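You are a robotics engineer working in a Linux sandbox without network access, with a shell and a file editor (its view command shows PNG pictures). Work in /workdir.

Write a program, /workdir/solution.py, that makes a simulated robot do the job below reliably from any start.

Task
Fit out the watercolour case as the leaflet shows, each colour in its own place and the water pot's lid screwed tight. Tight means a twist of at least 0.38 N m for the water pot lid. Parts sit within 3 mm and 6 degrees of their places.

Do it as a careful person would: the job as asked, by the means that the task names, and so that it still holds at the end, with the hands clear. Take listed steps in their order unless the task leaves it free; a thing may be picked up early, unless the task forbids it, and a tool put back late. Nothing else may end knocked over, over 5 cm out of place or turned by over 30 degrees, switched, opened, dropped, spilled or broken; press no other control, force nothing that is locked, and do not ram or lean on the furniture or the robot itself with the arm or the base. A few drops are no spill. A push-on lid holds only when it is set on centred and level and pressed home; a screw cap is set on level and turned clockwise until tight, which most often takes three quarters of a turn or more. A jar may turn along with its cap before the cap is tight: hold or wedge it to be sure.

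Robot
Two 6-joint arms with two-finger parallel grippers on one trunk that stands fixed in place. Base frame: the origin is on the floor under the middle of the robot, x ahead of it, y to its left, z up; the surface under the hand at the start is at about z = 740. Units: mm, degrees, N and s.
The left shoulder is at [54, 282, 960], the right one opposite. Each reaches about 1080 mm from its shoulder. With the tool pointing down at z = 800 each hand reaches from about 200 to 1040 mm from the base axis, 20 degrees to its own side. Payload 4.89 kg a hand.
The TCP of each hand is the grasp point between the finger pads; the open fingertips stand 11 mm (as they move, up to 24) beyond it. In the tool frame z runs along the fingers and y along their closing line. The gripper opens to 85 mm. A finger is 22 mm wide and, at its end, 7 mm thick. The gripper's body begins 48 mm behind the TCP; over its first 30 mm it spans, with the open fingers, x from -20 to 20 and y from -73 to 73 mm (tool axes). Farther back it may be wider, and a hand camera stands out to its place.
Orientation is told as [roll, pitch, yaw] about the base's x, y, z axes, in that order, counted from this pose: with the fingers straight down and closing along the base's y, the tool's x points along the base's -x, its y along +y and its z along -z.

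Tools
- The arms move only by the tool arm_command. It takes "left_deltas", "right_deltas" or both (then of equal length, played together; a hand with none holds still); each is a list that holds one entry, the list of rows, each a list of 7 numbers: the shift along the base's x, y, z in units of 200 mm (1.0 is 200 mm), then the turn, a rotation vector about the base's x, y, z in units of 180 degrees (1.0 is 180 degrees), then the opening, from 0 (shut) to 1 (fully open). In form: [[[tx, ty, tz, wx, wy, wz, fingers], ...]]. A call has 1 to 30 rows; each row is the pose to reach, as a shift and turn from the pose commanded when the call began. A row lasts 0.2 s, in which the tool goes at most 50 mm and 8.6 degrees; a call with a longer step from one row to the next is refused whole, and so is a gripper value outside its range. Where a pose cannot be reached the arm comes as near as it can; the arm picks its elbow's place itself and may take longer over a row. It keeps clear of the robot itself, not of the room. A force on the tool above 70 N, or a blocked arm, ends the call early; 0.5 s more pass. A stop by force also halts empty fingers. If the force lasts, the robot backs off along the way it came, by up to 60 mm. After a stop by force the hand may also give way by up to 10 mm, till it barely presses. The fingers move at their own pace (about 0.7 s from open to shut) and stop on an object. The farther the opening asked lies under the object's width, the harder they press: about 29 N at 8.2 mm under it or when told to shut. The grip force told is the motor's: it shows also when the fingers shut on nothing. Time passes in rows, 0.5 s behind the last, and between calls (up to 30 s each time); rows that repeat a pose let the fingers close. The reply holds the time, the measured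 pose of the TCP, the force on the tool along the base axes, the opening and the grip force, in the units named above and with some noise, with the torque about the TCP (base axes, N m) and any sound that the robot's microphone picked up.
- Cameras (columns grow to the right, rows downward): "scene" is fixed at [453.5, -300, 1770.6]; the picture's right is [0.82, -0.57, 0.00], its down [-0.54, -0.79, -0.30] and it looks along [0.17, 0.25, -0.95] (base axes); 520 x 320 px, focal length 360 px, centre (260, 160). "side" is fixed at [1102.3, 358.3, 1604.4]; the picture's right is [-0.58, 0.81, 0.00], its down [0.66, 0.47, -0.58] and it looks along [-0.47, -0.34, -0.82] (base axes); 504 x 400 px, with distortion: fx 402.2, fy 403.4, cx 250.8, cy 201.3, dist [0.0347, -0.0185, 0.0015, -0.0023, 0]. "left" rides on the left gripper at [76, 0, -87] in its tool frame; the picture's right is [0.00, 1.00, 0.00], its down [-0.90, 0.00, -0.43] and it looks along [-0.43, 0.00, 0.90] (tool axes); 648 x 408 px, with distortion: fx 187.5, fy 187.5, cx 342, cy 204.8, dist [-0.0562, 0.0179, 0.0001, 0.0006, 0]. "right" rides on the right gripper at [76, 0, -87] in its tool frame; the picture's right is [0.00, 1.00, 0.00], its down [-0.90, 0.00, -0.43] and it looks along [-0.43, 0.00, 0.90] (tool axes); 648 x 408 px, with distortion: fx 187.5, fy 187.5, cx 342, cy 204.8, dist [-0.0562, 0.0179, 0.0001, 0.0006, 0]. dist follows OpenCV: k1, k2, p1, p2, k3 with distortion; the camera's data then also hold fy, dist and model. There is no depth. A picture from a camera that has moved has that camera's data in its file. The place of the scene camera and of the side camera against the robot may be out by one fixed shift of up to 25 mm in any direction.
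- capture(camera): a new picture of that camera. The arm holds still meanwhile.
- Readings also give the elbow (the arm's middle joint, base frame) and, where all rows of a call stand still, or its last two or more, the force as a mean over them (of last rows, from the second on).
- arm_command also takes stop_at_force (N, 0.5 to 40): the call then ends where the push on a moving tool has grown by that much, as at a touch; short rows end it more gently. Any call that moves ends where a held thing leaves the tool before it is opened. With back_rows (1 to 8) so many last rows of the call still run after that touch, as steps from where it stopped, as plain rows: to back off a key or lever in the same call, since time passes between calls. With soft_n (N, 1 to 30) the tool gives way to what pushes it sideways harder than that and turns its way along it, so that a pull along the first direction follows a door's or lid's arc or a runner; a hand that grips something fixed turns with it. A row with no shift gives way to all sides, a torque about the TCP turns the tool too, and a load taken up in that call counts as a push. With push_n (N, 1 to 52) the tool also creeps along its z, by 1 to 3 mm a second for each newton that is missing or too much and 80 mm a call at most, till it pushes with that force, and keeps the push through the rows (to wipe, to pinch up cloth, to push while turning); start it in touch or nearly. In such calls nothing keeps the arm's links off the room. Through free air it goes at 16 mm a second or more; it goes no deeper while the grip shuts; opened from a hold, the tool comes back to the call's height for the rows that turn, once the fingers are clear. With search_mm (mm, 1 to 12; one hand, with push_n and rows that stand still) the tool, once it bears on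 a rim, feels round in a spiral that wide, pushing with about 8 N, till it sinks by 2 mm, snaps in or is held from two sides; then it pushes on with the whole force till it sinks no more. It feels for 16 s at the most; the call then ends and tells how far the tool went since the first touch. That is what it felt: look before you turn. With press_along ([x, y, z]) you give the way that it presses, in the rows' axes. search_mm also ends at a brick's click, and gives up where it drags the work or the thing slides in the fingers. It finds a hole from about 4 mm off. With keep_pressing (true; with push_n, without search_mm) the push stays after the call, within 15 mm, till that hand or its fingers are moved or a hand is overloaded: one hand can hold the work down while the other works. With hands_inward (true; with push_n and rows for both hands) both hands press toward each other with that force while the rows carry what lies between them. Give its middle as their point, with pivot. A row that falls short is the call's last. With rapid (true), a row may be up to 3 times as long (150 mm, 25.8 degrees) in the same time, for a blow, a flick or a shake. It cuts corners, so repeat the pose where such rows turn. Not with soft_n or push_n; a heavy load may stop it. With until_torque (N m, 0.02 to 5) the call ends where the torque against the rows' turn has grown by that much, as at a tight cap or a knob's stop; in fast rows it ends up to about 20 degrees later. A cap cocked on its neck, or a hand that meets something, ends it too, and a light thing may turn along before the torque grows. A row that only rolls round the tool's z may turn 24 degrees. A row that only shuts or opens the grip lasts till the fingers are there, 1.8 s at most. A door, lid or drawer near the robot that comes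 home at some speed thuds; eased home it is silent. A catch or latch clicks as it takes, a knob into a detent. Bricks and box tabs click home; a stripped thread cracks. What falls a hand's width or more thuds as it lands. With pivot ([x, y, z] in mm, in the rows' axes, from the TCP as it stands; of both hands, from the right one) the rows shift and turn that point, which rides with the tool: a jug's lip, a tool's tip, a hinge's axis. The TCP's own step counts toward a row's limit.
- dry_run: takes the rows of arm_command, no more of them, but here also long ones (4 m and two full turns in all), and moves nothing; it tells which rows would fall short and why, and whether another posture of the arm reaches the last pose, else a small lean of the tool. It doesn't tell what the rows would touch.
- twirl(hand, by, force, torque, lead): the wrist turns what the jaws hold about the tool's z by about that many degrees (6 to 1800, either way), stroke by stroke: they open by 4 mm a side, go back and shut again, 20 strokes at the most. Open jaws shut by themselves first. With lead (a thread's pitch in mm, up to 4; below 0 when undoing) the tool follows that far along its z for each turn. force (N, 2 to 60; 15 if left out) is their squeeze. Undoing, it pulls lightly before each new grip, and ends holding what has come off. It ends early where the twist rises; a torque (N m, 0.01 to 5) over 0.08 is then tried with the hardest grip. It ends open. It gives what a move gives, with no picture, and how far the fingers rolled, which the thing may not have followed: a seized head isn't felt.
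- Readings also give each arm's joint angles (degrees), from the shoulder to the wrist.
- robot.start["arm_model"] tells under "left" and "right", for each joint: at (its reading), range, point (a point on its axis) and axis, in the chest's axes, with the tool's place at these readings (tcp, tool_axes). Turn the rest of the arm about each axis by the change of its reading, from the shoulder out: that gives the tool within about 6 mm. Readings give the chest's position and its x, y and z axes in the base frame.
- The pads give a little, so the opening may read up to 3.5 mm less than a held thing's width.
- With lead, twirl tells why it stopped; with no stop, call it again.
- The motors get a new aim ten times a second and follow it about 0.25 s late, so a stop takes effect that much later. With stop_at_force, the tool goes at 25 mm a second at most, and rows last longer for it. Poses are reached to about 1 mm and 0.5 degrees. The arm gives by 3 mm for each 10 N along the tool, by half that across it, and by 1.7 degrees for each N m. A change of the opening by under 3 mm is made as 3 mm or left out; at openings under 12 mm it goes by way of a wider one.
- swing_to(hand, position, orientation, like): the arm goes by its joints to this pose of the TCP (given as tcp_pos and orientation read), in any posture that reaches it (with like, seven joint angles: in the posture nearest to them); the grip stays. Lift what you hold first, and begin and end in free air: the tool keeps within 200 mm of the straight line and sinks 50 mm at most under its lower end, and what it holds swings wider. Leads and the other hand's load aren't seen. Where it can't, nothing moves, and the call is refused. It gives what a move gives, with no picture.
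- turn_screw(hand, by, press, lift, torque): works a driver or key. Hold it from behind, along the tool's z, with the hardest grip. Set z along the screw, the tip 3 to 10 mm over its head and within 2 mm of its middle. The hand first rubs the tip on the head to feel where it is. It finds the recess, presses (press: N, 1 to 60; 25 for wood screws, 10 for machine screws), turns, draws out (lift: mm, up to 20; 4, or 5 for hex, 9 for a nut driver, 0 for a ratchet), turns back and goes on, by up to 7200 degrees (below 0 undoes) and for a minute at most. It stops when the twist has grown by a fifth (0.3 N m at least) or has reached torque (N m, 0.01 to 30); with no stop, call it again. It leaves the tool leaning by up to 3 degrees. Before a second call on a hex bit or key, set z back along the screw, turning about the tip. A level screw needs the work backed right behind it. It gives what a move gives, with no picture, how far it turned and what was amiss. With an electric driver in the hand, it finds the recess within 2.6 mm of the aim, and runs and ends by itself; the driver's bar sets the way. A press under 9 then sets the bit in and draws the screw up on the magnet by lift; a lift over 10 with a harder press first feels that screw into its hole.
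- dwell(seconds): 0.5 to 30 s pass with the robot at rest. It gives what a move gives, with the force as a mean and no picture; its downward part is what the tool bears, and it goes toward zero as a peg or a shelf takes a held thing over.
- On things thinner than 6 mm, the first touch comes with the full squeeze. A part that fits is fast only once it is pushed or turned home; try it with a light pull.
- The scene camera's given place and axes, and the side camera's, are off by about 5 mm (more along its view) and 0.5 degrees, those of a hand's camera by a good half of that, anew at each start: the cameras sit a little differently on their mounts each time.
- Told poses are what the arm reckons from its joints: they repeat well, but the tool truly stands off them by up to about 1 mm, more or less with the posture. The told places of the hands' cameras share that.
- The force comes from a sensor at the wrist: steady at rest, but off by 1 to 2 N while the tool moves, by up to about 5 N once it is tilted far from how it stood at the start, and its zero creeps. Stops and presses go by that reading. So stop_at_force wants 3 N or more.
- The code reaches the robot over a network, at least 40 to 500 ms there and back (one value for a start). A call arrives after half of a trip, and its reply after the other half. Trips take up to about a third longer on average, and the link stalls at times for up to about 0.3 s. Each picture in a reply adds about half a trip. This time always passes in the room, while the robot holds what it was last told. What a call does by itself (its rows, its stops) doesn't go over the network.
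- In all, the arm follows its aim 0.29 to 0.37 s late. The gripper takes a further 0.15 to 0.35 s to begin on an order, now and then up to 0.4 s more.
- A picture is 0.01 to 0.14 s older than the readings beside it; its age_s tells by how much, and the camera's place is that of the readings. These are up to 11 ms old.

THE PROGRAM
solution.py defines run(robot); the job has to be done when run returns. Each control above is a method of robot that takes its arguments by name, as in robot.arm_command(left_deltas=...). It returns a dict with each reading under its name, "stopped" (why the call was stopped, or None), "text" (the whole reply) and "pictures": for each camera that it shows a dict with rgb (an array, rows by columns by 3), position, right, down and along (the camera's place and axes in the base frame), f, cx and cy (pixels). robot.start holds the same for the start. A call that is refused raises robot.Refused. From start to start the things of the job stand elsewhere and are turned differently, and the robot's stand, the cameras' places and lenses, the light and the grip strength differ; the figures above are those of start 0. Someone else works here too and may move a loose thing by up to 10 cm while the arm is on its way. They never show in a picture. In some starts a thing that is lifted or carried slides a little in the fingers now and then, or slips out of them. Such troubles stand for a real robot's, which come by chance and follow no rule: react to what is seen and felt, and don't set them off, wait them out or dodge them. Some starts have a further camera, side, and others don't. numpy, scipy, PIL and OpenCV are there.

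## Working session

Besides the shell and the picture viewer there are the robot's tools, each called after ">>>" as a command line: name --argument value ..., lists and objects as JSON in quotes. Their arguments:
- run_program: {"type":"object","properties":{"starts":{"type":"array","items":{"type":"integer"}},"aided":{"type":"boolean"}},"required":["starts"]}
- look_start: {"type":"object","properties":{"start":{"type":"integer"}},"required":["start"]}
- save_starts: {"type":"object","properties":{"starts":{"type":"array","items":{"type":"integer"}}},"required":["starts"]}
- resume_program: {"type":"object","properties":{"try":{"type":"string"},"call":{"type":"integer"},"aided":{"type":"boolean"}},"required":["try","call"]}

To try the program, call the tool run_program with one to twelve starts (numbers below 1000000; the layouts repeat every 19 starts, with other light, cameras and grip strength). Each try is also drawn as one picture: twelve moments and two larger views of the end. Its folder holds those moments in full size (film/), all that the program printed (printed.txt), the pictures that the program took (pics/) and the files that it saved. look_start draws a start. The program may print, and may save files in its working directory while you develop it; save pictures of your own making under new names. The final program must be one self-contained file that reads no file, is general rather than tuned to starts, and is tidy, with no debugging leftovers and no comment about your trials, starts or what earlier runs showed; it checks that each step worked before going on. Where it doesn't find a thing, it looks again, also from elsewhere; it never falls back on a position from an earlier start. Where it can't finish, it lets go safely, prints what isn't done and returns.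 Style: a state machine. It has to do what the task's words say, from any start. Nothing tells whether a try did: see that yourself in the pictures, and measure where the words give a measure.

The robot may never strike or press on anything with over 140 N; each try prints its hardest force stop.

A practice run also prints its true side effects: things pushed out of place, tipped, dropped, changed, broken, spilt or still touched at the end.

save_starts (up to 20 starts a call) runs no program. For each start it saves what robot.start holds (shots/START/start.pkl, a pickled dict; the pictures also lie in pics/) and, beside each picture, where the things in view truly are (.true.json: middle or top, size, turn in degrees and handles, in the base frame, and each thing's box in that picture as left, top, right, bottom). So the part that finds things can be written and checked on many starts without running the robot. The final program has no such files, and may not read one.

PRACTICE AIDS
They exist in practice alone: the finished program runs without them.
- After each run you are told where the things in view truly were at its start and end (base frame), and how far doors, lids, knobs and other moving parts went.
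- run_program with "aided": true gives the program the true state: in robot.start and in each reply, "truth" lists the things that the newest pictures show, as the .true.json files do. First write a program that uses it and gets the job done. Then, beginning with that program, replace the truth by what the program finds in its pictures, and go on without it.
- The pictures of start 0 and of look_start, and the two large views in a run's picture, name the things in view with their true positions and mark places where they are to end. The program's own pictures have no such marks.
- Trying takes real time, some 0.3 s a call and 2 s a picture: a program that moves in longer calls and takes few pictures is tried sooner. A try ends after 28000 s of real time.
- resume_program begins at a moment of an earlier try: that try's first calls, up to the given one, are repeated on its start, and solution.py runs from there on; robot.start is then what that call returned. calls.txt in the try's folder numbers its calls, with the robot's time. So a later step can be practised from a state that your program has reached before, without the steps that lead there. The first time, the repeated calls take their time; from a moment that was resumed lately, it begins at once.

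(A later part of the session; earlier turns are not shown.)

```bash
cd /workdir && cat src/4_vision.py src/5_recognise.py
```

```text
# ---------------------------------------------------------------- seeing

FINGER_ROW = 224


def sample(image, pixels):
    """The image at these (column, row) places."""
    at = [pixels[..., 1], pixels[..., 0]]
    if image.ndim == 2:
        return map_coordinates(image, at, np.float32, order=1, mode='nearest')
    return np.stack([sample(image[..., c], pixels) for c in range(image.shape[2])], -1)


def edge_field(rgb):
    """Edge directions as doubled-angle vectors: long at a clear edge, whatever its polarity."""
    r, g, b = cv2.split(np.log(cv2.GaussianBlur(np.float32(rgb), (0, 0), 0.7) + 25))
    total = 0
    for channel in ((r + g + b) / 3, 1.5 * (r - b), 2 * g - r - b):
        dy, dx = np.gradient(channel)
        total = total + (dx + 1j * dy) ** 2
    peak = cv2.dilate(np.abs(total).astype(np.float32), np.ones((3, 3)))
    return (total / (peak + 0.035 ** 2)).astype(np.complex64)


class View:
    """One picture with its camera, the boxes of the hand in front of it, and the mat's colour."""

    def __init__(self, picture, mount, blocks, wood):
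        u, _, vt = np.linalg.svd(np.array([picture['right'], picture['down'], picture['along']], float).T)
        self.told = shift(picture['position'])
        self.told[:3, :3] = u @ vt
        self.focal = np.array([picture['f'], picture.get('fy', picture['f'])])
        self.centre = np.array([picture['cx'], picture['cy']])
        self.dist = picture.get('dist', np.zeros(5))
        self.rgb = np.ascontiguousarray(picture['rgb'], np.uint8)
        self.blocks, self.wood = blocks, wood
        self.maps = {}
        self.mount(mount)

    def mount(self, correction):
        self.pose = self.told @ correction
        self.eye = place_of(self.pose)

    def project(self, points):
        """Pixels of the points, and which of them lie in the picture."""
        local = (points - self.eye) @ self.pose[:3, :3]
        depth = np.maximum(local[..., 2], 1)
        x, y = local[..., 0] / depth, local[..., 1] / depth
        k1, k2, p1, p2, k3 = self.dist
        r2 = np.minimum(x * x + y * y, 4)
        gain = 1 + r2 * (k1 + r2 * (k2 + r2 * k3))
        bent = np.stack([x * gain + 2 * p1 * x * y + p2 * (r2 + 2 * x * x),
                         y * gain + 2 * p2 * x * y + p1 * (r2 + 2 * y * y)], -1)
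        pixels = bent * self.focal + self.centre
        (rows, columns, _), column, row = self.rgb.shape, pixels[..., 0], pixels[..., 1]
        inside = (r2 < 2.4) & (depth > 15) & (column > 4) & (row > 4) & (column < columns - 5) & (row < rows - 5)
        return pixels, inside

    def slope(self, points):
        """Pixels per mm along the base's axes, as N x 2 x 3."""
        pixels = self.project(points[:, None] + 0.05 * np.eye(4, 3))[0]
        return (pixels[:, :3] - pixels[:, 3:]).swapaxes(1, 2) / 0.05

    def sees(self, points):
        points = np.atleast_2d(points)
        return self.project(points)[1] & ~hidden(self.eye, points, self.blocks)

    def colour(self, points):
        return np.median(sample(self.rgb, self.project(points)[0]), 0)

    def ceiling(self):
        """The level at which each channel clips."""
        if 'ceiling' not in self.maps:
            self.maps['ceiling'] = np.percentile(self.rgb[::2, ::2].reshape(-1, 3), 99.9, axis=0)
        return self.maps['ceiling']

    def tint(self, name):
        if name not in self.maps:
            r, g, b = cv2.split(cv2.GaussianBlur(np.float32(self.rgb), (0, 0), 0.6))
            wr, wg, wb = map(float, self.wood)
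            if name == 'wood':
                value = r - 0.8 * b
            elif name == 'white':
                value = 1.5 * (np.minimum(np.minimum(r, g), b) - 0.7 * wb / wr * np.maximum(np.maximum(r, g), b))
            elif name == 'grey':
                value = 150 * np.log((b + 3) / (r + 3) * wr / wb).clip(0, 0.4) * (4 * r / wr - 1.6).clip(0, 1)
            elif name == 'red':
                value = wg / wr * r - g
            elif name == 'yellow':
                value = np.maximum(1.5 * (wb / wg * g - b), 2.5 * (np.minimum(r, g) - 220))
            else:
                value = 1.5 * (b - wb / wr * r)
            self.maps[name] = value
        return self.maps[name]

    def edges(self):
        if 'edges' not in self.maps:
            self.maps['edges'] = edge_field(self.rgb)
        return self.maps['edges']


def match_edges(shape, pose, view, reach, blocks):
    """Seeks the shape's edges in a view, within reach pixels of where the pose puts them.

    Gives the points in sight, their pixel shift per mm, the offsets found and which were found.
    """
    step = shape.steps(pose[None], view.eye)[0]
    points = carry(pose, shape.points[step != 0])
    tangents = shape.tangents[step != 0] @ pose[:3, :3].T * step[step != 0, None]
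    sight = points - view.eye
    margin = np.linalg.norm(sight, axis=1, keepdims=True) / view.focal[0]
    outside = points - 2 * margin * unit(np.cross(tangents, sight))
    pixels, keep = view.project(points)
    if shape.blocks:
        keep &= ~hidden(view.eye, outside + sight, view.blocks + blocks + moved(pose, shape.blocks))
        keep &= ~hidden(view.eye, points - 0.5 * unit(sight), moved(pose, shape.blocks))
    else:
        keep &= ~hidden(view.eye, outside - 2 * unit(sight), view.blocks + blocks)
    points, pixels = points[keep], pixels[keep]
    slope = view.slope(points)
    along = unit(np.einsum('nij,nj->ni', slope, tangents[keep]))
    across = along[:, ::-1] * [1, -1]
    stations = np.arange(-reach - 1, reach + 1.01, 0.5)
    strip = pixels[:, None, None] + stations[:, None, None] * across[:, None, None] \
        + np.array([-1, 0, 1])[:, None] * along[:, None, None]
    profile = sample(view.tint(shape.tint), strip).mean(2)
    rise, stations = profile[:, 2:] - profile[:, :-2], stations[1:-1]
    before, middle, after = rise[:, :-2], rise[:, 1:-1], rise[:, 2:]
    peaks = (middle >= before) & (middle >= after) & (middle > 2.5)
    best = np.argmax(peaks * np.sqrt(np.abs(middle)) * np.exp(-(stations[1:-1] / reach) ** 2), 1)
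    a, b, c, found = (m[np.arange(len(best)), best] for m in (before, middle, after, peaks))
    offsets = stations[best + 1] + 0.25 * (a - c) / np.minimum(a - 2 * b + c, -1e-6)
    return points, np.einsum('ni,nij->nj', across, slope), np.where(found, offsets, 0), found


def rigid_rows(points, gains, frame):
    """Pixel shifts per mm and per degree of a motion in this frame."""
    gains = gains @ frame[:3, :3]
    return np.hstack([gains, np.radians(np.cross(carry(inverse(frame), points), gains))])


def motion(vector):
    return shift(vector[:3]) @ turn(vector[3:])


def robust_step(rows, offsets, state, spread, scale):
    """The change of state that explains the offsets, with outliers weighed down."""
    prior = np.diag(1 / np.square(spread))
    change, weights = np.zeros(len(state)), 1 / (1 + (offsets / (2 * scale)) ** 2)
    for _ in range(5):
        weighed = rows.T * weights
        change = np.linalg.solve(weighed @ rows + prior, weighed @ offsets - prior @ state)
        weights = 1 / (1 + ((offsets - rows @ change) / scale) ** 2)
    return change


def fit(shape, pose, views, spread, blocks=(), axes=np.eye(4), reaches=(4, 3, 2, 2)):
    """Refines a pose; spread tells how free it is along and about the axes.

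    Gives the pose and the share of the shape's edges that are seen where it puts them.
    """
    frame = put_at(axes, place_of(pose))
    start, state, share = inverse(frame) @ pose, np.zeros(6), 0.0
    for reach in reaches:
        matches = [match_edges(shape, pose, view, reach, list(blocks)) for view in views]
        points, gains, offsets, found = (np.concatenate(m) for m in zip(*matches))
        if found.sum() < 8:
            return pose, 0.0
        rows = rigid_rows(points[found], gains[found], put_at(frame, place_of(pose)))
        change = robust_step(rows, offsets[found], state, spread, reach / 4)
        state += change
        pose = frame @ motion(state) @ start
        share = np.exp(-(offsets[found] - rows @ change) ** 2).sum() / (len(found) + 4)
    return pose, share


def calibrate(case, views):
    """Finds the case and how the camera sits on its mount, from views in differing attitudes."""
    spread = [30, 30, 0.3, 0.02, 0.02, 10, 1, 1, 1, 0.1, 0.1, 0.1]
    start, state, share = case, np.zeros(12), 0.0
    for reach in (9, 7, 5, 4, 3, 2, 2):
        rows, offsets, total = [], [], 0
        for view in views:
            points, gains, offset, found = match_edges(CASE, case, view, reach, [])
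            rows.append(np.hstack([rigid_rows(points, gains, case), -rigid_rows(points, gains, view.pose)])[found])
            offsets.append(offset[found])
            total += len(found)
        rows, offsets = np.vstack(rows), np.concatenate(offsets)
        change = robust_step(rows, offsets, state, spread, reach / 4)
        state += change
        case, mount = start @ motion(state[:6]), motion(state[6:])
        for view in views:
            view.mount(mount)
        share = np.exp(-(offsets - rows @ change) ** 2).sum() / (total + 4)
    return case, mount, share


def has_hue(colours, wood, hues):
    """Which colours differ from wood and lie in these ranges."""
    logs = np.log((colours + 3.0) / wood)
    green, blue = logs[..., 1] - logs[..., 0], logs[..., 2] - logs[..., 0]
    fits = np.hypot(green, blue) > 0.2
    for value, (low, high) in zip((green, blue, logs[..., 2]), hues):
        fits &= (low < value) & (value < high)
    return fits


def plan_maps(views, area, z, cell, hues):
    """The views' edges on a level plane, and where they show these hues; columns run along x, rows along y."""
    x0, x1, y0, y1 = area
    x, y = np.meshgrid(np.arange(x0, x1, cell), np.arange(y0, y1, cell))
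    points = np.stack([x, y, np.full(x.shape, z)], -1)
    edges, patches, weights = 0, np.zeros(x.shape), 1e-3
    for view in views:
        pixels, inside = view.project(points)
        inside &= pixels[..., 1] < FINGER_ROW
        sight = points - view.eye
        weight = inside * (200 * sight[..., 2] / np.einsum('ijk,ijk->ij', sight, sight)) ** 2
        picture = cv2.remap(view.rgb, pixels.astype(np.float32), None, cv2.INTER_LINEAR,
                            borderMode=cv2.BORDER_REPLICATE)
        edges, weights = edges + weight * edge_field(picture), weights + weight
        if hues:
            patches += weight * has_hue(picture, view.wood, hues)
    return edges / weights, patches / weights


def spot(shape, views, area, z, yaws, cell, hues=None):
    """Yields poses of an upright shape whose origin lies at height z, the likeliest first."""
    step = shape.steps(np.eye(4)[None], Z * 1e5)[0]
    upper = (step != 0) & (shape.points[:, 2] > shape.points[step != 0, 2].max() - 11)
    points, tangents = shape.points[upper], shape.tangents[upper]
    field, patches = plan_maps(views, area, z + points[:, 2].mean(), cell, hues)
    parts = [cv2.GaussianBlur(part.astype(np.float32), (0, 0), 1.0) for part in (field.real, field.imag)]
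    radius = int(np.linalg.norm(points[:, :2], axis=1).max() / cell) + 1
    scores = []
    for yaw in yaws:
        column, row = np.round(carry(spin(yaw), points)[:, :2] / cell).astype(int).T + radius
        kernel = np.zeros((2 * radius + 1,) * 2, np.complex64)
        np.add.at(kernel, (row, column), -(carry(spin(yaw), tangents) @ [1, 1j, 0]) ** 2 / len(points))
        scores.append(sum(cv2.filter2D(part, -1, k.copy(), borderType=cv2.BORDER_CONSTANT)
                          for part, k in zip(parts, (kernel.real, kernel.imag))))
    girth = np.abs(points[:, :2]).max(0).min()
    best, which = np.max(scores, 0) + 0.25 * cv2.GaussianBlur(patches, (0, 0), 0.7 * girth / cell), np.argmax(scores, 0)
    while best.max() > 0:
        row, column = np.unravel_index(best.argmax(), best.shape)
        yield shift(area[0] + column * cell, area[2] + row * cell, z) @ spin(yaws[which[row, column]])
        cv2.circle(best, (int(column), int(row)), int(20 / cell), -1.0, -1)


def edge_scores(shape, poses, views):
    """How well each of many poses lines up with the edges in the views."""
    every = max(1, len(shape.points) // 56)
    middle = np.median(place_of(poses), 0)
    points = np.vstack([shape.points[::every].T, np.ones(len(shape.points[::every]))])
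    relative = poses[:, :3] - shift(middle)[:3] * [0, 0, 0, 1]
    total = 0
    for view in views:
        slope = view.slope(middle[None])[0]
        plane = slope[0] + 1j * slope[1]
        nearness = view.pose[:3, 2] / ((middle - view.eye) @ view.pose[:3, 2])
        pixels = view.project(middle)[0] @ [1, 1j] + plane @ relative @ points / (1 + nearness @ relative @ points)
        rows, columns = view.rgb.shape[:2]
        edges = view.edges()[np.clip(pixels.imag + 0.5, 0, rows - 1).astype(int),
                             np.clip(pixels.real + 0.5, 0, columns - 1).astype(int)]
        along = plane @ poses[:, :3, :3] @ shape.tangents[::every].T
        length = np.abs(along) + 1e-6
        agree = -(edges * np.conj(along) ** 2).real / length - 0.2 * length
        total = total + (agree * (shape.steps(poses, view.eye, every) != 0)).sum(1) / np.linalg.norm(slope[0])
    return total


def search(kind, middle, levels, views):
    """The pose of a part that lies in any attitude near this point, on one of these levels."""
    rng, count = np.random.default_rng(0), 1500
    lean = unit(rng.normal(size=(count, 3)) * [1, 1, 0]) * rng.uniform(0, 1, (count, 1))
    lean[:count // 2] = 0
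    chances = (1, 0, 0) if kind.size[0] > 100 else (0.65, 0.3, 0.05) if kind is PAN else (0.8, 0.05, 0.15)
    lying = np.array([0 * X, 90 * Y, 90 * X])[rng.choice(3, count, p=chances)]
    attitude = Rotation.from_rotvec(rng.uniform(0, 360, (count, 1)) * Z, degrees=True) \
        * Rotation.from_rotvec(lean * min(45, 1400 / kind.size.max()), degrees=True) \
        * Rotation.from_rotvec(lying, degrees=True)
    poses = np.tile(np.eye(4), (count, 1, 1))
    poses[:, :3, :3] = attitude.as_matrix()
    poses[:, :2, 3] = middle[:2] + rng.normal(0, 4, (count, 2))
    poses[:, 2, 3] = rng.choice(levels, count) + kind.height(poses)
    for keep, reach in ((80, 1.8), (40, 1.2), (20, 0.7), (10, 0.4)):
        best = poses[np.argsort(-edge_scores(kind.shape, poses, views))[:keep]]
        tries = np.repeat(best, 10, 0)
        jitter = Rotation.from_rotvec(rng.normal(0, 120 / kind.size.max() * reach, (len(tries), 3)), degrees=True)
        tries[:, :3, :3] = jitter.as_matrix() @ tries[:, :3, :3]
        tries[:, :3, 3] += rng.normal(0, 0.8 * reach, (len(tries), 3))
        poses = np.vstack([best, tries])
    return poses[edge_scores(kind.shape, poses, views).argmax()]


def face_points(kind, pose):
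    """Points about the middle of a part's top."""
    return carry(pose, stack((rectangle(*kind.size[:2] / 6), kind.size[2] / 2), ([[0, 0]], kind.size[2] / 2)))


def hue_fits(kind, pose, views):
    """Whether most views show the kind's hue on some of the part at this pose."""
    points = carry(pose, skin([(np.eye(4), kind.size / 2 - 1)], kind.size.min() / 3))
    return np.median([has_hue(sample(v.rgb, v.project(points)[0]), v.wood, kind.hues).mean() for v in views]) > 0.1


def shows_white(pan, views):
    """Whether there is a white rim or wall at this pose."""
    points = carry(pan, skin([(np.eye(4), PAN.size / 2 - 1)], 3))
    return np.median([np.percentile(sample(v.tint('white'), v.project(points)[0]), 90) / v.wood[2] for v in views]) > 0.58


def paint_costs(pan, views):
    """How badly each paint explains the pan's top, for any light, glare and clipping; None if unseen."""
    upness = max(0.0, pan[2, 2])
    light, glare = (grid.reshape(-1, 1, 1) for grid in np.meshgrid(np.linspace(-3, 3, 19), np.linspace(0, 1.5, 16) ** 2))
    shade = (0.62 + 0.38 * upness) * np.exp(light * (0.3 - 0.15 * upness))
    paints = np.array([*PAINTS.values(), SHADED_WHITE])
    shown = ((paints * shade) ** 2.2 + glare * np.array([1, 1.3, 1.75]) ** 2.2) ** (1 / 2.2)
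    costs = []
    for view in views:
        if unit(view.eye - place_of(pan)) @ pan[:3, 2] > 0.28:
            miss = (np.minimum(shown * view.wood, view.ceiling()) - view.colour(face_points(PAN, pan))) \
                / (0.06 * view.wood.mean())
            cost = (np.square(miss).sum(2) + light[:, 0] ** 2 + 4 * glare[:, 0]).min(0)
            cost[0] = min(cost[0], cost[-1] + 12 * upness ** 2)
            costs.append(np.log1p(cost[:-1] / 4))
    return np.mean(costs, 0) if costs else None


def is_coloured(costs):
    """Whether a reading shows a paint that can't be taken for the pan's own white."""
    return costs is not None and costs.argmin() not in PALE


def same_box(pose):
    """The poses in which a part fills the same box."""
    return [pose @ turn(180 * axis) for axis in (0 * X, X, Y, Z)]


def turn_paint_up(pan, views):
    """The pan's pose, turned over if its other face shows a colour, and how well each paint suits its top."""
    readings = [(pose, paint_costs(pose, views)) for pose in (pan, pan @ turn(180 * Y))]
    coloured = [(pose, costs) for pose, costs in readings if is_coloured(costs)]
    return min(coloured, key=lambda c: c[1].min() - c[1][0]) if coloured else readings[0]


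def lying_flat(kind, pose, levels):
    """The nearest pose in which a part lies flat on one of these levels."""
    up = pose[2, :3]
    axis = np.eye(3)[np.abs(up).argmax()] * np.sign(up[np.abs(up).argmax()])
    if kind.is_round and abs(up[2]) < 0.7:
        axis = up * [1, 1, 0]
    flat = put_at(swing(pose[:3, :3] @ axis, Z) @ pose, place_of(pose))
    flat[2, 3] = min(levels + kind.height(flat), key=lambda z: abs(z - pose[2, 3]))
    return flat


def apart(kind, a, b):
    """How far any corner of a part lies apart in two poses."""
    return np.linalg.norm(corners(a, kind.size / 2) - corners(b, kind.size / 2), axis=1).max()


def settle(kind, shape, pose, views, levels, blocks):
    """Fits a part as lying flat and as leaning; flat counts unless leaning explains clearly more."""
    lean = 8 if kind.size[0] < 100 else 1.5
    free, free_share = fit(shape, pose, views, [3, 3, 3, lean, lean, 8], blocks, reaches=(5, 3, 2, 2))
    flat = lying_flat(kind, free, levels)
    flat, flat_share = fit(shape, flat, views, [3, 3, 0.01, 0.01, 0.01, 8], blocks, reaches=(3, 2, 2))
    leaning = apart(kind, flat, free) > 3.5 and tilt_of(flat @ inverse(free)) > 0.7 * lean
    doubt = 1.6 if not leaning else 1.1 if len(levels) > 1 else 1.3
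    return (free, free_share) if free_share > doubt * flat_share else (flat, flat_share)


Sighting = namedtuple('Sighting', 'share pose paint')
LEAST_SHARE, SURE_SHARE = 0.35, 0.55


def slide_into_tint(kind, pose, views):
    """A long part's pose, shifted along it to where most of its length shows its tint."""
    half, shifts = int(kind.size[0] / 2), np.arange(-90, 91)
    points = carry(pose, [[x, y, kind.size[2] / 4] for x in range(-half - 90, half + 91)
                          for y in kind.size[1] * np.array([-0.25, 0, 0.25])])
    votes = 0
    for view in views:
        seen, tints = view.sees(points), sample(view.tint(kind.shape.tint), view.project(points)[0])
        level = max(10, np.percentile(tints * seen, 75))
        votes = votes + seen * (np.clip(tints / level, 0, 0.6) - 0.3)
    totals = np.convolve(votes.reshape(-1, 3).sum(1), np.ones(2 * half + 1), 'valid')
    return pose @ shift(shifts[np.argmax(totals - 0.02 * np.abs(shifts))] * X)


def examine(kind, pose, views, levels, blocks):
    """Fits a part from a pose that is nearly right."""
    if kind is PAN:
        pose, paint = turn_paint_up(pose, views)
        pose, share = settle(kind, PAINTED_PAN if is_coloured(paint) else PAN.shape, pose, views, levels, blocks)
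        return Sighting(share * shows_white(pose, views), *turn_paint_up(pose, views))
    starts = [pose]
    if kind.size[0] > 100:
        pose = slide_into_tint(kind, fit(kind.shape, pose, views, [4, 4, 1, 0.1, 0.1, 3], blocks, reaches=(4, 2))[0], views)
        starts = [pose @ spin(yaw) for yaw in ((0, 180) if kind is BRUSH else (0,))]
        starts = [max((fit(kind.shape, start, views, [4, 4, 1, 0.1, 0.1, 3], blocks, reaches=(4, 2)) for start in starts),
                      key=lambda result: result[1])[0]]
    pose, share = settle(kind, kind.shape, starts[0], views, levels, blocks)
    return Sighting(share * hue_fits(kind, pose, views), pose, None)


def locate(kind, guess, views, levels, blocks):
    """The best account of a part that lies near a guessed pose; only pans are apt to lie tumbled."""
    first = examine(kind, guess, views, levels, blocks)
    if first.share > SURE_SHARE + 0.15:
        return first
    found = same_box(search(kind, place_of(guess), levels, views))
    second = examine(kind, min(found, key=(lambda p: angle_apart(p, guess)) if kind is PAN else tilt_of),
                     views, levels, blocks)
    doubt = 1.3 if kind is not PAN and tilt_of(second.pose) > tilt_of(first.pose) + 45 else 1.05
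    return second if second.share > doubt * first.share else first


def seat_in_hand(shape, pose, tool, view):
    """How far along the finger pads a held part shows from where it was gripped; None if it doesn't show."""
    fits = [fit(shape, shift(along * tool[:3, 0]) @ pose, [view], [3, 0.3, 0.01, 0.01, 0.01, 0.3], axes=tool,
                reaches=(4, 3, 2)) + (along,) for along in (0, -5, 5, -10, 10)]
    seen, share, _ = max(fits, key=lambda result: result[1] * (1.4 if result[2] == 0 else 1))
    return place_of(seen - pose) @ tool[:3, 0] if share > LEAST_SHARE else None


def rim_shadow(pan, view):
    """How dark the line just inside a blank pan's near rim is: a cake of paint makes one, the underside none."""
    sight = (view.eye - place_of(pan)) @ pan[:3, :3]
    near = np.abs(sight[:2]).argmax()
    outward, along = np.eye(3)[near] * np.sign(sight[near]), np.eye(3)[1 - near]
    half = PAN.size / 2
    points = (half[near] - np.arange(-2, 5, 0.2))[:, None] * outward + 6 * np.sign(sight[2]) * Z \
        + np.linspace(-0.6, 0.6, 21)[:, None, None] * half[1 - near] * along
    profile = sample(view.rgb, view.project(carry(pan, points))[0]).mean((0, 2))
    banks = np.minimum(np.maximum.accumulate(profile), np.maximum.accumulate(profile[::-1])[::-1])
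    return (1 - profile / banks)[10:28].max()
```

```bash
cd /workdir && cat src/6_scene.py
```

```text
# ---------------------------------------------------------------- what is where



class Part:
    """A part as last seen. A pan's step follows from its colour, so it may change."""

    def __init__(self, step):
        self.step, self.kind = step, step.kind
        self.pose, self.seated, self.is_tight, self.tries = None, False, False, 0
        self.paint, self.shadows, self.pieces, self.misses = None, [None, None], [], []

    def blocks(self):
        return [] if self.pose is None else moved(self.pose, self.kind.body)

    def shape(self):
        return PAINTED_PAN if is_coloured(self.paint) else self.kind.shape

    def colour(self):
        return list(PAINTS).index(self.step.name.split()[0])

    def is_pale(self):
        return self.kind is PAN and not is_coloured(self.paint)

    def shows_cake(self):
        """Whether a close look found the rim shadow of a cake of paint on this pan's top."""
        top, bottom = self.shadows
        return top is not None and (top > 0.07 or bottom is not None and top >= bottom)

    def is_doubtful(self):
        """Whether this is a pan that has yet to show its paint from above."""
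        return self.kind is PAN and (self.paint is None or self.is_pale() and not self.shows_cake())

    def is_ready(self):
        """Whether nothing is left to do with this part but to seat it."""
        return not (self.is_doubtful() or self.kind is LID or self.kind is SHUT_POT and not self.is_tight)

    def is_miscast(self):
        """Whether this is a pan that was dealt a colour which suits it badly."""
        return self.kind is PAN and not self.is_doubtful() and self.paint[self.colour()] > self.paint.min() + 1

    def looks_right(self, pose, views):
        """Whether the views show this part's colour at a pose."""
        if self.kind is not PAN:
            return hue_fits(self.kind, pose, views)
        costs = paint_costs(pose, views)
        return costs is not None and costs[self.colour()] < costs.min() + 0.6

    def take(self, sighting):
        if self.pose is not None and self.pose[:3, 2] @ sighting.pose[:3, 2] < 0:
            self.turn_over()
        paint = sighting.paint if tilt_of(sighting.pose) < 45 else None
        self.paint = paint if paint is None or self.paint is None else (self.paint + 2 * paint) / 3
        self.pose = sighting.pose

    def turn_over(self):
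        self.pose, self.paint, self.shadows = self.pose @ turn(180 * Y), None, self.shadows[::-1]


class Scene:
    """The work station, the case and the parts."""

    def __init__(self, case):
        self.station = self.case = case
        self.parts = [Part(step) for step in LEAFLET]
        self.refuted = []

    def is_in_case(self, pose):
        return not Obstacles(moved(self.case, [CASE_OUTLINE])).clear(place_of(pose), 1)

    def levels_at(self, kind, pose):
        """The heights of what a part may lie on there."""
        beyond = (np.abs(place_of(inverse(self.station @ MAT[0]) @ pose)) - MAT[1])[:2].max()
        if self.is_in_case(pose):
            levels = [FLOOR, FLOOR + (6 if kind is BRUSH else 3)]
        else:
            levels = [0] * int(beyond < kind.size.max() / 2) + [-MAT_THICKNESS] * int(beyond > -15) \
                + [REST_HEIGHT] * (kind is BRUSH)
        return self.station[2, 3] + np.array(levels)

    def best_views(self, views, pose, count=4):
        """The nearest views that show a place and its surroundings."""
        around = place_of(pose) + 18 * np.array([X, -X, Y, -Y])
        screens = moved(self.station, LEAFLET_STAND + [TUB])
        showing = (v for v in views if v.sees(around).all() and not hidden(v.eye, place_of(pose)[None], screens)[0])
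        return sorted(showing, key=lambda v: np.linalg.norm(v.eye - place_of(pose)))[:count]

    def of_kind(self, kind):
        return [part for part in self.parts if part.kind is kind]

    def part_blocks(self, but=None):
        return [b for part in self.parts if part is not but for b in part.blocks()]

    def standing(self, but=None):
        """Everything that stands on the table or the mat."""
        return moved(self.station, FURNITURE) + moved(self.case, CASE.blocks + [CASE_FLOOR]) + self.part_blocks(but)

    def obstacles(self, but=None, extra=()):
        return Obstacles(moved(self.station, [TABLE, MAT]) + self.standing(but) + list(extra))

    def screens(self, part, point):
        """What may hide the edges of a part near this point."""
        blocks = moved(self.station, [MAT] + LEAFLET_STAND) + moved(self.case, CASE.blocks) \
            + [b for other in self.parts if other is not part and other.kind is not RAIL for b in other.blocks()]
        return [b for b in blocks if Obstacles([b]).clear(point, 2) and not Obstacles([b]).clear(point, 90)]

    def seat(self, part):
        return self.case @ part.step.seat

    def fits_seat(self, part, pose):
        """Whether a pose is that of the part in its seat, rather than on or beside the seat's rim."""
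        seat = self.seat(part)
        if part.kind.is_round:
            angle = tilt_of(pose)
        elif part.kind is BRUSH:
            angle = angle_between(pose[:3, 0], seat[:3, 0])
        else:
            angle = min(angle_apart(seat @ spin(yaw), pose) for yaw in part.kind.turns)
        return distance(pose, seat) < 3 and pose[2, 3] - seat[2, 3] < 2.5 and angle < 7

    def is_seated(self, part, views):
        """Whether the views show the part in its seat, and no pose out of it explains them clearly better."""
        if not (views and self.fits_seat(part, part.pose)):
            return False
        shape, blocks = part.shape(), self.screens(part, place_of(part.pose))
        pose, share = fit(shape, part.pose, views, [1, 1, 0.1, 0.1, 0.1, 2], blocks, reaches=(4, 3, 2))
        if share < LEAST_SHARE or not part.looks_right(pose, views):
            return False
        rivals = [fit(shape, shift(way) @ part.pose, views, [3, 3, 3, 6, 6, 5], blocks)
                  for way in 3.5 * np.array([X, -X, Y, -Y, Z]) if len(views) > 1]
        pose, _ = max(rivals + [(pose, 1.25 * share)], key=lambda result: result[1])
        return self.fits_seat(part, pose)

    def join(self, lid):
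        """Makes one part of the lid and the pot in its ring; gives it."""
        index, shut = self.parts.index(lid), Part(SHUT_POT_STEP)
        shut.pieces, self.parts[index - 1:index + 1] = self.parts[index - 1:index + 1], [shut]
        shut.pose = put_at(lid.pose, [*lid.pose[:2, 3], self.seat(shut)[2, 3]])
        return shut

    def split(self, shut):
        """Undoes a joining; gives the lid."""
        index = self.parts.index(shut)
        self.parts[index:index + 1] = shut.pieces
        return shut.pieces[1]

    def refute(self, part):
        self.refuted.append((part.kind, part.pose))
        part.pose = None

    def follow_case(self, views):
        """Updates the case's pose, and that of all that lies in it; tells whether it was seen."""
        blocks = self.part_blocks()
        spread = [5, 5, 0.01, 0.01, 0.01, 3]
        case, share = fit(CASE, self.case, views, spread, blocks)
        if share < 0.4:
            x, y, z = place_of(self.case)
            yaws = yaw_of(self.case) + np.arange(-40, 41, 2)
            for guess in itertools.islice(spot(CASE, views, (x - 300, x + 300, y - 350, y + 350), z, yaws, 3), 3):
                near = moved(guess @ inverse(self.case), blocks)
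                case, share = max((case, share), fit(CASE, guess, views, spread, near, reaches=(8, 5, 3, 2, 2)),
                                  key=lambda result: result[1])
        if share < LEAST_SHARE:
            return False
        for part in self.parts:
            if part.seated:
                part.pose = case @ inverse(self.case) @ part.pose
        self.case = case
        return True

    def sight(self, part, guess, views):
        return locate(part.kind, guess, views, self.levels_at(part.kind, guess), self.screens(part, place_of(guess)))

    def is_taken(self, pose):
        """Whether something else is known to be at this place; a pan may lie in a rail, though."""
        blocks = moved(self.station, LEAFLET_STAND + [TUB]) + moved(self.case, CASE_WALLS) \
            + [b for part in self.parts if not (part.kind is RAIL and part.seated) for b in part.blocks()]
        x, y, _ = carry(inverse(self.station), place_of(pose))
        on_table = -204 < x < (200 if abs(y) > 160 else 110) and abs(y) < 540
        return not (on_table and Obstacles(blocks).clear(place_of(pose), 5))

    def find(self, kind, views, in_case):
        """Gives poses to the parts of a kind that have none, as far as the views show them in or beside the case."""
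        missing = [part for part in self.of_kind(kind) if part.pose is None]
        if not missing:
            return
        ground = corners(*(moved(self.case, [CASE_OUTLINE]) if in_case else moved(self.station, [TABLE]))[0])
        area = np.ravel([(axis.min() - 20, axis.max() + 20) for axis in ground.T[:2]])
        yaws = [0] if kind.is_round else np.arange(0, 180, 4 if kind.size[0] > 100 else 12)
        z = self.station[2, 3] + kind.size[2] / 2 + (8 if kind is BRUSH or in_case else -3)
        sightings = []
        for guess in itertools.islice(spot(kind.shape, views, area, z, yaws, 1.5 if kind is PAN else 2, kind.hues), 400):
            if self.is_in_case(guess) == in_case and not self.is_taken(guess):
                near = self.best_views(views, guess)
                if len(near) > 1 and (kind is PAN or hue_fits(kind, guess, near)):
                    sightings.append(self.sight(missing[0], guess, near))
                    if sightings[-1].share > SURE_SHARE and not self.is_taken(sightings[-1].pose):
                        missing.pop(0).take(sightings.pop())
            if not missing or sum(s.share < LEAST_SHARE for s in sightings) > (8 if in_case else 25):
                break
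        for sighting in sorted(sightings, key=lambda s: -s.share):
            doubted = any(other is kind and distance(pose, sighting.pose) < 12 for other, pose in self.refuted)
            if missing and sighting.share > LEAST_SHARE + 0.12 * in_case and not (doubted or self.is_taken(sighting.pose)):
                missing.pop(0).take(sighting)

    def survey(self, views):
        """Checks the parts that the views show from near by, and seeks all that are missing."""
        for part in self.parts:
            near = [] if part.pose is None else self.best_views(views, part.pose)
            if len(near) > 1 and np.linalg.norm(near[1].eye - place_of(part.pose)) < 280:
                part.seated = part.seated and self.is_seated(part, near)
                if not part.seated:
                    sighting = self.sight(part, part.pose, near)
                    part.take(sighting)
                    if sighting.share < LEAST_SHARE:
                        part.pose = None
            if part.pose is None:
                part.paint, part.shadows = None, [None, None]
        for in_case, kind in itertools.product((False, True), (RAIL, BRUSH, SHUT_POT, POT, LID, DISH, SPONGE, PAN)):
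            self.find(kind, views, in_case)
        self.deal_colours()

    def deal_colours(self):
        """Gives each loose pan the free place whose colour suits it best, all things considered."""
        places = [i for i, part in enumerate(self.parts) if part.kind is PAN and not part.seated]
        pans = [self.parts[i] for i in places]
        steps, colours = [pan.step for pan in pans], [pan.colour() for pan in pans]
        costs = [BLANK_COSTS * (pan.pose is not None) if pan.paint is None else pan.paint for pan in pans]
        for row, column in zip(*linear_sum_assignment(np.reshape(costs, (-1, len(PAINTS)))[:, colours])):
            pans[row].step, self.parts[places[column]] = steps[column], pans[row]
```

```bash
cd /workdir && cat src/8_plan.py; cat lg.sh; cat rv.py
```

```text
# ---------------------------------------------------------------- planning

Grip = namedtuple('Grip', 'pose width opening')
Plan = namedtuple('Plan', 'arm grip target seats')
HOVER, RELEASE_GAP, STEEPEST = 45.0, 7.0, 60.0


@functools.lru_cache(maxsize=None)
def holds(kind, seating):
    """The ways to hold a kind: the tool's poses in its frame, the widths, and how much each is disliked."""
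    is_long = kind.size[0] > 100
    yaws = range(0, 360, 15 if kind.is_round else 180 if seating or is_long else 90)
    most = kind.leans if seating or is_long else 180
    found = []
    for yaw, lean, offset, ease in itertools.product(yaws, range(-most, most + 1, 5), kind.offsets, (0, 1.5, 3)):
        width = kind.size[1 if yaw % 180 == 0 else 0]
        if offset == kind.offsets[0] or yaw % 180 == 0:
            pose = shift(offset * X) @ spin(yaw) @ turn(lean * Y) @ DOWN @ shift((kind.depth - ease - fingertip(width)) * Z)
            found.append((pose, width, 1.5 * ease + 0.04 * abs(offset - kind.offsets[0]) + 0.2 * abs(lean) * seating))
    return tuple(np.array(column) for column in zip(*found))


class Planner:
    """Works out how to take a part and where to put it: into its seat, or down again in a better way."""

    def __init__(self, scene, arms, part):
        self.scene, self.arms, self.part, self.kind = scene, arms, part, part.kind
        self.obstacles = scene.obstacles(but=part)

    def allows(self, arm, tool, opening, width):
        return (arm.reaches(tool) and self.obstacles.clear(carry(tool, finger_points(opening, width)), 1.0)
                and self.obstacles.clear(carry(tool, palm_points(opening)), 4.0)
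                and self.obstacles.clear(arm.wrist(place_of(tool), tool[:3, 2])[0], 62))

    def can_take(self, arm, grip, pose):
        tools = (pose @ grip.pose @ shift(-back * Z) for back in (0, 15, HOVER))
        return all(self.allows(arm, tool, grip.opening, grip.width) for tool in tools)

    def can_put(self, arm, grip, target):
        tool = target @ grip.pose
        return arm.reaches(shift(25 * Z) @ tool) and self.allows(arm, tool, grip.width + RELEASE_GAP, grip.width)

    def grips(self, pose, seating):
        """Yields arms and grips for the part at this pose, the handiest first; obstacles are not heeded."""
        poses, widths, costs = holds(self.kind, seating)
        tools = pose @ poses
        tilts = np.degrees(np.arccos(np.clip(-tools[:, 2, 2], -1, 1)))
        leans = np.degrees(np.arccos(np.clip(-poses[:, 2, 2], -1, 1)))
        costs = costs + 0.05 * tilts + 0.04 * np.abs(leans) + 6 * np.abs(tools[:, 2, 1])
        for miss in self.part.misses:
            costs = costs + 2 * (np.abs(tools - miss)[:, :3].max(1) < [0.1, 0.1, 0.1, 2]).all(1)
        options = []
        for arm in self.arms:
            turning = 3 - np.einsum('ij,nij->n', arm.aim[:3, :3], tools[:, :3, :3])
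            effort = costs + 0.5 * np.sqrt(np.abs(turning)) + distance(arm.aim, pose) / 300
            options += [(effort[i] + tight, arm, Grip(poses[i], widths[i], widths[i] + gap))
                        for i in np.flatnonzero(tilts <= STEEPEST + 0.5) if arm.reaches(tools[i])
                        for gap, tight in ((14, 0), (9, 1), (6, 3))]
        for _, arm, grip in sorted(options, key=lambda option: option[0]):
            yield arm, grip

    def seat_for(self, arm, grip):
        """The pose in its seat to which this arm can bring the part, or None."""
        seat, kind = self.scene.seat(self.part), self.kind
        to_be_turned = kind in (LID, SHUT_POT) and not self.part.is_tight
        if to_be_turned and arm.name != 'right' or angle_between(grip.pose[:3, 2], -Z) > kind.leans + 8:
            return None
        targets = [seat @ spin(yaw - kind.is_round * heading_of(grip.pose)) for yaw in kind.turns]
        if not kind.is_round:
            targets.sort(key=lambda target: abs(arm.roll(target @ grip.pose) - 0.5 * arm.roll(arm.aim)))
        return next((target for target in targets if self.can_put(arm, grip, target)), None)

    def direct(self, pose):
        for arm, grip in self.grips(pose, True):
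            target = self.seat_for(arm, grip)
            if target is not None and self.can_take(arm, grip, pose):
                return Plan(arm, grip, target, True)
        return None

    def spots(self):
        """Free places on the mat, the handiest first."""
        standing, seat = Obstacles(self.scene.standing(but=self.part)), self.scene.seat(self.part)
        places = [self.scene.station @ shift(x, y, 0) for x in range(-135, 60, 25) for y in range(-385, 386, 22)]
        rooms = [standing.gap(place_of(place) + 7 * Z, 65) for place in places]
        costs = [0.04 * (distance(place, seat) + distance(place, self.part.pose)) - room for place, room in zip(places, rooms)]
        spots = []
        for i in np.argsort(costs):
            if rooms[i] > 33 and all(distance(places[i], spot) > 45 for spot in spots):
                spots.append(places[i])
        return spots

    def rests(self, arm, grip, roll):
        """Yields ways to lay the part down, rolled so far from upright: where it is let go, and how it then lies."""
        axis, floor = grip.pose[:3, 1], Obstacles([block(-900, 900, -900, 900, -900, 0)])
        for amiss in (0, 10, -10) + (20, -20) * (roll == 0 and self.kind is PAN):
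            held, lying = (shift(self.kind.height(a) * Z) @ a for a in (turn((roll + amiss) * axis), turn(roll * axis)))
            points = carry(held @ grip.pose, np.vstack([finger_points(grip.width + RELEASE_GAP, grip.width),
                                                        palm_points(grip.width + RELEASE_GAP)]))
            if angle_between((held @ grip.pose)[:3, 2], -Z) > STEEPEST + 0.5 or not floor.clear(points, 1.0):
                continue
            for spot in self.spots:
                frames = sorted((spot @ spin(yaw) for yaw in range(0, 360, 30)),
                                key=lambda frame: abs(arm.roll(frame @ held @ grip.pose)))
                fitting = (frame for frame in frames if self.can_put(arm, grip, frame @ held) and self.lies_free(frame @ lying))
                for frame in itertools.islice(fitting, 2):
                    yield frame @ held, frame @ lying

    def lies_free(self, pose):
        points = carry(shift(12 * Z) @ pose, skin(self.kind.body, 12.0))
        over_mat = Obstacles(moved(self.scene.station @ shift(0, 0, 20), [(MAT[0], MAT[1] + [-8, -8, 100])]))
        return self.obstacles.clear(points, 6) and not any(over_mat.clear(point, 0.1) for point in points[::3])

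    def leads_on(self, pose, rolls):
        """Whether the part can be dealt with from this pose, with so many more re-layings."""
        if tilt_of(pose) > 45:
            return rolls > 0 and self.detour(pose, rolls - 1) is not None
        return self.direct(pose) is not None and not (self.part.is_doubtful() and self.peep(pose) is None)

    def rest_for(self, arm, grip, rolls, options=(0,)):
        for roll in options:
            for held, lying in itertools.islice(self.rests(arm, grip, roll), 30 if roll == 0 else 3):
                if self.leads_on(lying, rolls):
                    return held
        return None

    def detour(self, pose, rolls=2):
        """A plan to lay the part down again: upright if that can be done, else on the way to it."""
        for options in ((0,), (90, -90), (180,))[:rolls + 1]:
            takes = ((arm, grip) for arm, grip in self.grips(pose, False)
                     if any(abs(angle_between((turn(roll * grip.pose[:3, 1]) @ grip.pose)[:3, 2], -Z)) < STEEPEST + 20
                            for roll in options) and self.can_take(arm, grip, pose))
            for arm, grip in itertools.islice(takes, 60):
                target = self.rest_for(arm, grip, rolls, options)
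                if target is not None:
                    return Plan(arm, grip, target, False)
        return None

    def peep(self, pan):
        """An arm and a pose from which its camera sees a flat pan's rim from close by, or None."""
        options = [(arm, shift(place_of(pan)) @ spin(yaw_of(pan if pan[2, 2] > 0 else pan @ DOWN) + yaw)
                    @ shift(-45, 0, 58) @ turn(-45 * Y) @ DOWN @ shift(-CAMERA_AT))
                   for arm in self.arms for yaw in (0, 180, 90, 270)]
        options.sort(key=lambda option: distance(option[0].aim, pan) + abs(option[0].roll(option[1])))
        return next(((arm, tool) for arm, tool in options
                     if arm.reaches(tool) and arm.room(tool, self.obstacles, 8) >= 8), None)


def route(arm, goal, ground, obstacles, load):
    """Corners of a free way to a goal: short hops go straight, all else passes over the tallest part."""
    def raised(tool, height, back):
        lowest = carry(tool, np.vstack([hand_points(round(arm.opening)), np.reshape(load, (-1, 3))]))[:, 2].min()
        return arm.drawn_in(shift(-back, 0, max(0, ground + height - lowest)) @ tool)

    start = arm.aim
    margin = 0.8 * min(arm.room(tool, obstacles, 15, load) for tool in (start, goal)) - 0.3
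    ways = [[goal]] * int(distance(start, goal) < 30 and angle_apart(start, goal) < 30)
    ways += [[raised(start, height, 0), raised(start, height, back), raised(goal, height, back), raised(goal, height, 0), goal]
             for height, back in ((62, 0), (100, 0), (100, 70), (150, 140), (220, 220))]
    for way in ways:
        way = [b for a, b in zip([start] + way, way) if not np.allclose(a, b, atol=1e-3)] or [goal]
        poses = (pose for a, b in zip([start] + way, way) for pose in arm.line(a, b, 20))
        if all(arm.reaches(pose, 6) and arm.room(pose, obstacles, 15, load) >= margin for pose in poses):
            return way
    raise Setback(f'the {arm.name} arm has no free way')


def vantage(arm, point, height, obstacles):
    """A pose from which the arm's camera looks down on a point from about this height, or None."""
    for back, up in itertools.product(range(20, 300, 30), (0, 40)):
        lean = max(0, np.degrees(np.arctan2(back, height + up)) - 15)
        tool = shift(point + [-back, 0, height + up]) @ turn(-lean * Y) @ DOWN @ shift(-CAMERA_AT)
        if arm.reaches(tool) and arm.room(tool, obstacles, 25) >= 25:
            return tool
    return None


Clamp = namedtuple('Clamp', 'pot holder headings')


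def plan_clamp(planner, left, right, grip):
    """Where the right hand can hold the pot out by its lid for the left to take it, and the stroke it then has."""
    for spot, height, heading in itertools.product(planner.spots, (62, 81), (-25, -35, -45, -55, -15)):
        foot = shift(place_of(spot) + height * Z) @ spin(heading)
        pot = foot @ shift(SHUT_POT.size[2] / 2 * Z)
        holder = foot @ shift(8, 0, 18) @ turn(-65 * Y) @ DOWN @ shift(11, 0, -fingertip(36))
        turners = {yaw: put_at(spin(heading + yaw) @ DOWN, place_of(pot @ grip.pose)) for yaw in range(225, 134, -10)}
        headings = [heading + yaw for yaw, tool in turners.items()
                    if right.reaches(tool) and right.roll(tool) > 0 and right.room(tool, planner.obstacles, 8) >= 8]
        if len(headings) > 7 and all(left.reaches(tool) and left.room(tool, planner.obstacles, 8) >= 8
                                     for tool in (holder, holder @ shift(-100 * Z))):
            return Clamp(pot, holder, (headings[0], headings[-1]))
    return None
#!/bin/bash
# lg.sh RUN [regex]
grep -v '   #' /workdir/runs/$1/log.txt | grep -v '^ *[0-9.]*      ' | grep -E "${2:-.}" | cut -c1-${3:-200}
from dev import *
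from PIL import Image
class Lazy(dict):
    def __missing__(e,k):
        assert k=='view'
        p=dict(e['pic']); p['rgb']=np.array(Image.open(e['file']).convert('RGB'))
        return View(p,e['mount'],moved(e['tool'],finger_blocks(e['width'])+palm_blocks(e['width'])),e['wood'])
def load(run):
    V=pickle.load(open(f'/workdir/runs/{run}/V.pkl','rb')); out={}
    fs=sorted((f for f in glob.glob(f'/workdir/runs/{run}/pics/*.png') if '/000_' not in f),key=lambda f:int(f.split('/')[-1].split('_')[0]))
    for e,f in zip(V,fs):
        assert e['hand'] in f; out[e['n']]=Lazy(e,file=f)
    return out
def show(ims,c=2,name='a'): cv2.imwrite(f'/workdir/v/{name}.png',grid(ims,c)[...,::-1])
def tpose(t):
    return t
def plot(xs,ys,title='',lo=0,hi=255,w=300,h=220,mean=True):
    im=np.full((h,w,3),255,np.uint8); X_=((xs-xs[0])/(xs[-1]-xs[0])*(w-1)); rng=np.random.default_rng(1)
    for g in np.arange(np.ceil(xs[0]),xs[-1],2): cv2.line(im,(int(np.interp(g,xs,X_)),0),(int(np.interp(g,xs,X_)),h),(150,150,150) if g==0 else (230,230,230),1)
    f=lambda y:np.c_[X_,(hi-y)/(hi-lo)*h].round().astype(np.int32)
    for y in ys[::max(1,len(ys)//20)]: cv2.polylines(im,[f(y)],False,[int(c) for c in rng.integers(60,230,3)],1,cv2.LINE_AA)
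    if len(ys) and mean: cv2.polylines(im,[f(np.mean(ys,0))],False,(0,0,0),2,cv2.LINE_AA)
    cv2.putText(im,title,(3,h-5),0,.45,(0,0,0),1); im[:,0]=0; im[0]=0; return im
```

>>> run_program --starts '[6,13]' --aided true

```text
start 6: the program ran to its end; ended at 279 s after 159 calls; force stops 0; side effects: none; picture: runs/018_start6/film.png
truly, at the start (base frame, mm): watercolour case middle [815.0, 40.0, 760.0], turned -90.0 degrees; pan rail middle [680.0, -245.0, 753.0], turned -90.0 degrees; white paint pan middle [827.0, 382.0, 756.0], turned 87.0 degrees; yellow paint pan middle [739.0, 523.0, 747.0], turned -63.0 degrees; orange paint pan middle [881.0, 486.0, 749.0], turned -15.0 degrees; red paint pan middle [632.0, 156.0, 753.0], turned -67.0 degrees; pink paint pan middle [641.0, 460.0, 756.0], turned 59.0 degrees; purple paint pan middle [629.0, 329.0, 752.0], turned 38.0 degrees; pan rail middle [760.0, -350.0, 753.0], turned 69.0 degrees; blue paint pan middle [692.0, 176.0, 756.0], turned -149.0 degrees; teal paint pan middle [816.0, 442.0, 756.0], turned 136.0 degrees; green paint pan middle [903.0, 361.0, 756.0], turned -177.0 degrees; beige paint pan middle [715.0, 339.0, 756.0], turned 79.0 degrees; brown paint pan middle [814.0, 283.0, 756.0], turned -79.0 degrees; black paint pan middle [877.0, 427.0, 756.0], turned 136.0 degrees; china mixing dish middle [861.0, -372.0, 756.0], turned -63.0 degrees
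truly, at the end (base frame, mm): watercolour case middle [815.0, 40.0, 760.0], turned -90.0 degrees; pan rail middle [799.0, 96.0, 761.0], turned -90.0 degrees; white paint pan middle [827.0, 382.0, 756.0], turned 87.0 degrees; yellow paint pan middle [739.0, 523.0, 747.0], turned -63.0 degrees; orange paint pan middle [881.0, 486.0, 749.0], turned -15.0 degrees; red paint pan middle [632.0, 156.0, 753.0], turned -67.0 degrees; pink paint pan middle [641.0, 460.0, 756.0], turned 59.0 degrees; purple paint pan middle [629.0, 329.0, 752.0], turned 38.0 degrees; pan rail middle [860.0, 96.0, 761.0], turned 90.0 degrees; blue paint pan middle [692.0, 176.0, 756.0], turned -149.0 degrees; teal paint pan middle [816.0, 442.0, 756.0], turned 137.0 degrees; green paint pan middle [903.0, 361.0, 756.0], turned -177.0 degrees; beige paint pan middle [715.0, 339.0, 756.0], turned 79.0 degrees; brown paint pan middle [814.0, 283.0, 756.0], turned -79.0 degrees; black paint pan middle [877.0, 427.0, 756.0], turned 136.0 degrees; china mixing dish middle [861.0, -372.0, 756.0], turned -63.0 degrees
Setback with the orange pan: no way to take it
Setback with the orange pan: it is not where it was seen
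ry: r=f(j)
           ~^^^
  File "solution.py", line 1547, in seek
    self.scene.follow_case(self.scene.best_views(views, self.scene.case))
    ~~~~~~~~~~~~~~~~~~~~~~^^^^^^^^^^^^^^^^^^^^^^^^^^^^^^^^^^^^^^^^^^^^^^^
  File "solution.py", line 1013, in follow_case
    case, share = fit(CASE, self.case, views, spread, blocks)
                  ~~~^^^^^^^^^^^^^^^^^^^^^^^^^^^^^^^^^^^^^^^^
  File "solution.py", line 583, in fit
    points, gains, offsets, found = (np.concatenate(m) for m in zip(*matches))
    ^^^^^^^^^^^^^^^^^^^^^^^^^^^^^
ValueError: not enough values to unpack (expected 4, got 0)

t 278.5 cpu 18

start 13: the program ran to its end; ended at 1004 s after 564 calls; force stops 0; side effects: none; picture: runs/018_start13/film.png
truly, at the start (base frame, mm): watercolour case middle [815.0, -160.0, 760.0], turned -90.0 degrees; pan rail middle [715.0, -581.0, 753.0], turned 13.0 degrees; white paint pan middle [850.0, 315.0, 747.0], turned 133.0 degrees; yellow paint pan middle [651.0, -22.0, 756.0], turned 168.0 degrees; orange paint pan middle [765.0, 180.0, 756.0], turned -74.0 degrees; red paint pan middle [823.0, 24.0, 756.0], turned 171.0 degrees; pink paint pan middle [666.0, 47.0, 756.0], turned -76.0 degrees; purple paint pan middle [669.0, 261.0, 756.0], turned -22.0 degrees; pan rail middle [706.0, -447.0, 753.0], turned 82.0 degrees; blue paint pan middle [799.0, 290.0, 747.0], turned 107.0 degrees; teal paint pan middle [731.0, 33.0, 756.0], turned 51.0 degrees; green paint pan middle [842.0, 161.0, 756.0], turned 15.0 degrees; beige paint pan middle [890.0, 21.0, 756.0], turned -111.0 degrees; brown paint pan middle [825.0, 103.0, 756.0], turned -52.0 degrees; black paint pan middle [895.0, 148.0, 756.0], turned 126.0 degrees; china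 mixing dish middle [874.0, -517.0, 756.0], turned -177.0 degrees
truly, at the end (base frame, mm): watercolour case middle [815.0, -160.0, 760.0], turned -90.0 degrees; pan rail middle [860.0, -105.0, 761.0], turned 90.0 degrees; white paint pan middle [860.0, -40.0, 767.0], turned -90.0 degrees; yellow paint pan middle [860.0, -66.0, 767.0], turned 90.0 degrees; orange paint pan middle [860.0, -92.0, 767.0], turned -90.0 degrees; red paint pan middle [860.0, -117.0, 767.0], turned -90.0 degrees; pink paint pan middle [860.0, -143.0, 767.0], turned -90.0 degrees; purple paint pan middle [860.0, -170.0, 767.0], turned -90.0 degrees; pan rail middle [799.0, -104.0, 761.0], turned 90.0 degrees; blue paint pan middle [800.0, -40.0, 767.0], turned 90.0 degrees; teal paint pan middle [799.0, -65.0, 767.0], turned 90.0 degrees; green paint pan middle [800.0, -91.0, 767.0], turned 90.0 degrees; beige paint pan middle [799.0, -117.0, 767.0], turned -89.0 degrees; brown paint pan middle [799.0, -144.0, 767.0], turned -90.0 degrees; black paint pan middle [798.0, -169.0, 767.0], turned 90.0 degrees; china mixing dish middle [798.0, -249.0, 764.0], turned -90.0 degrees
The case is fitted out.
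t 1003.4 cpu 23
```

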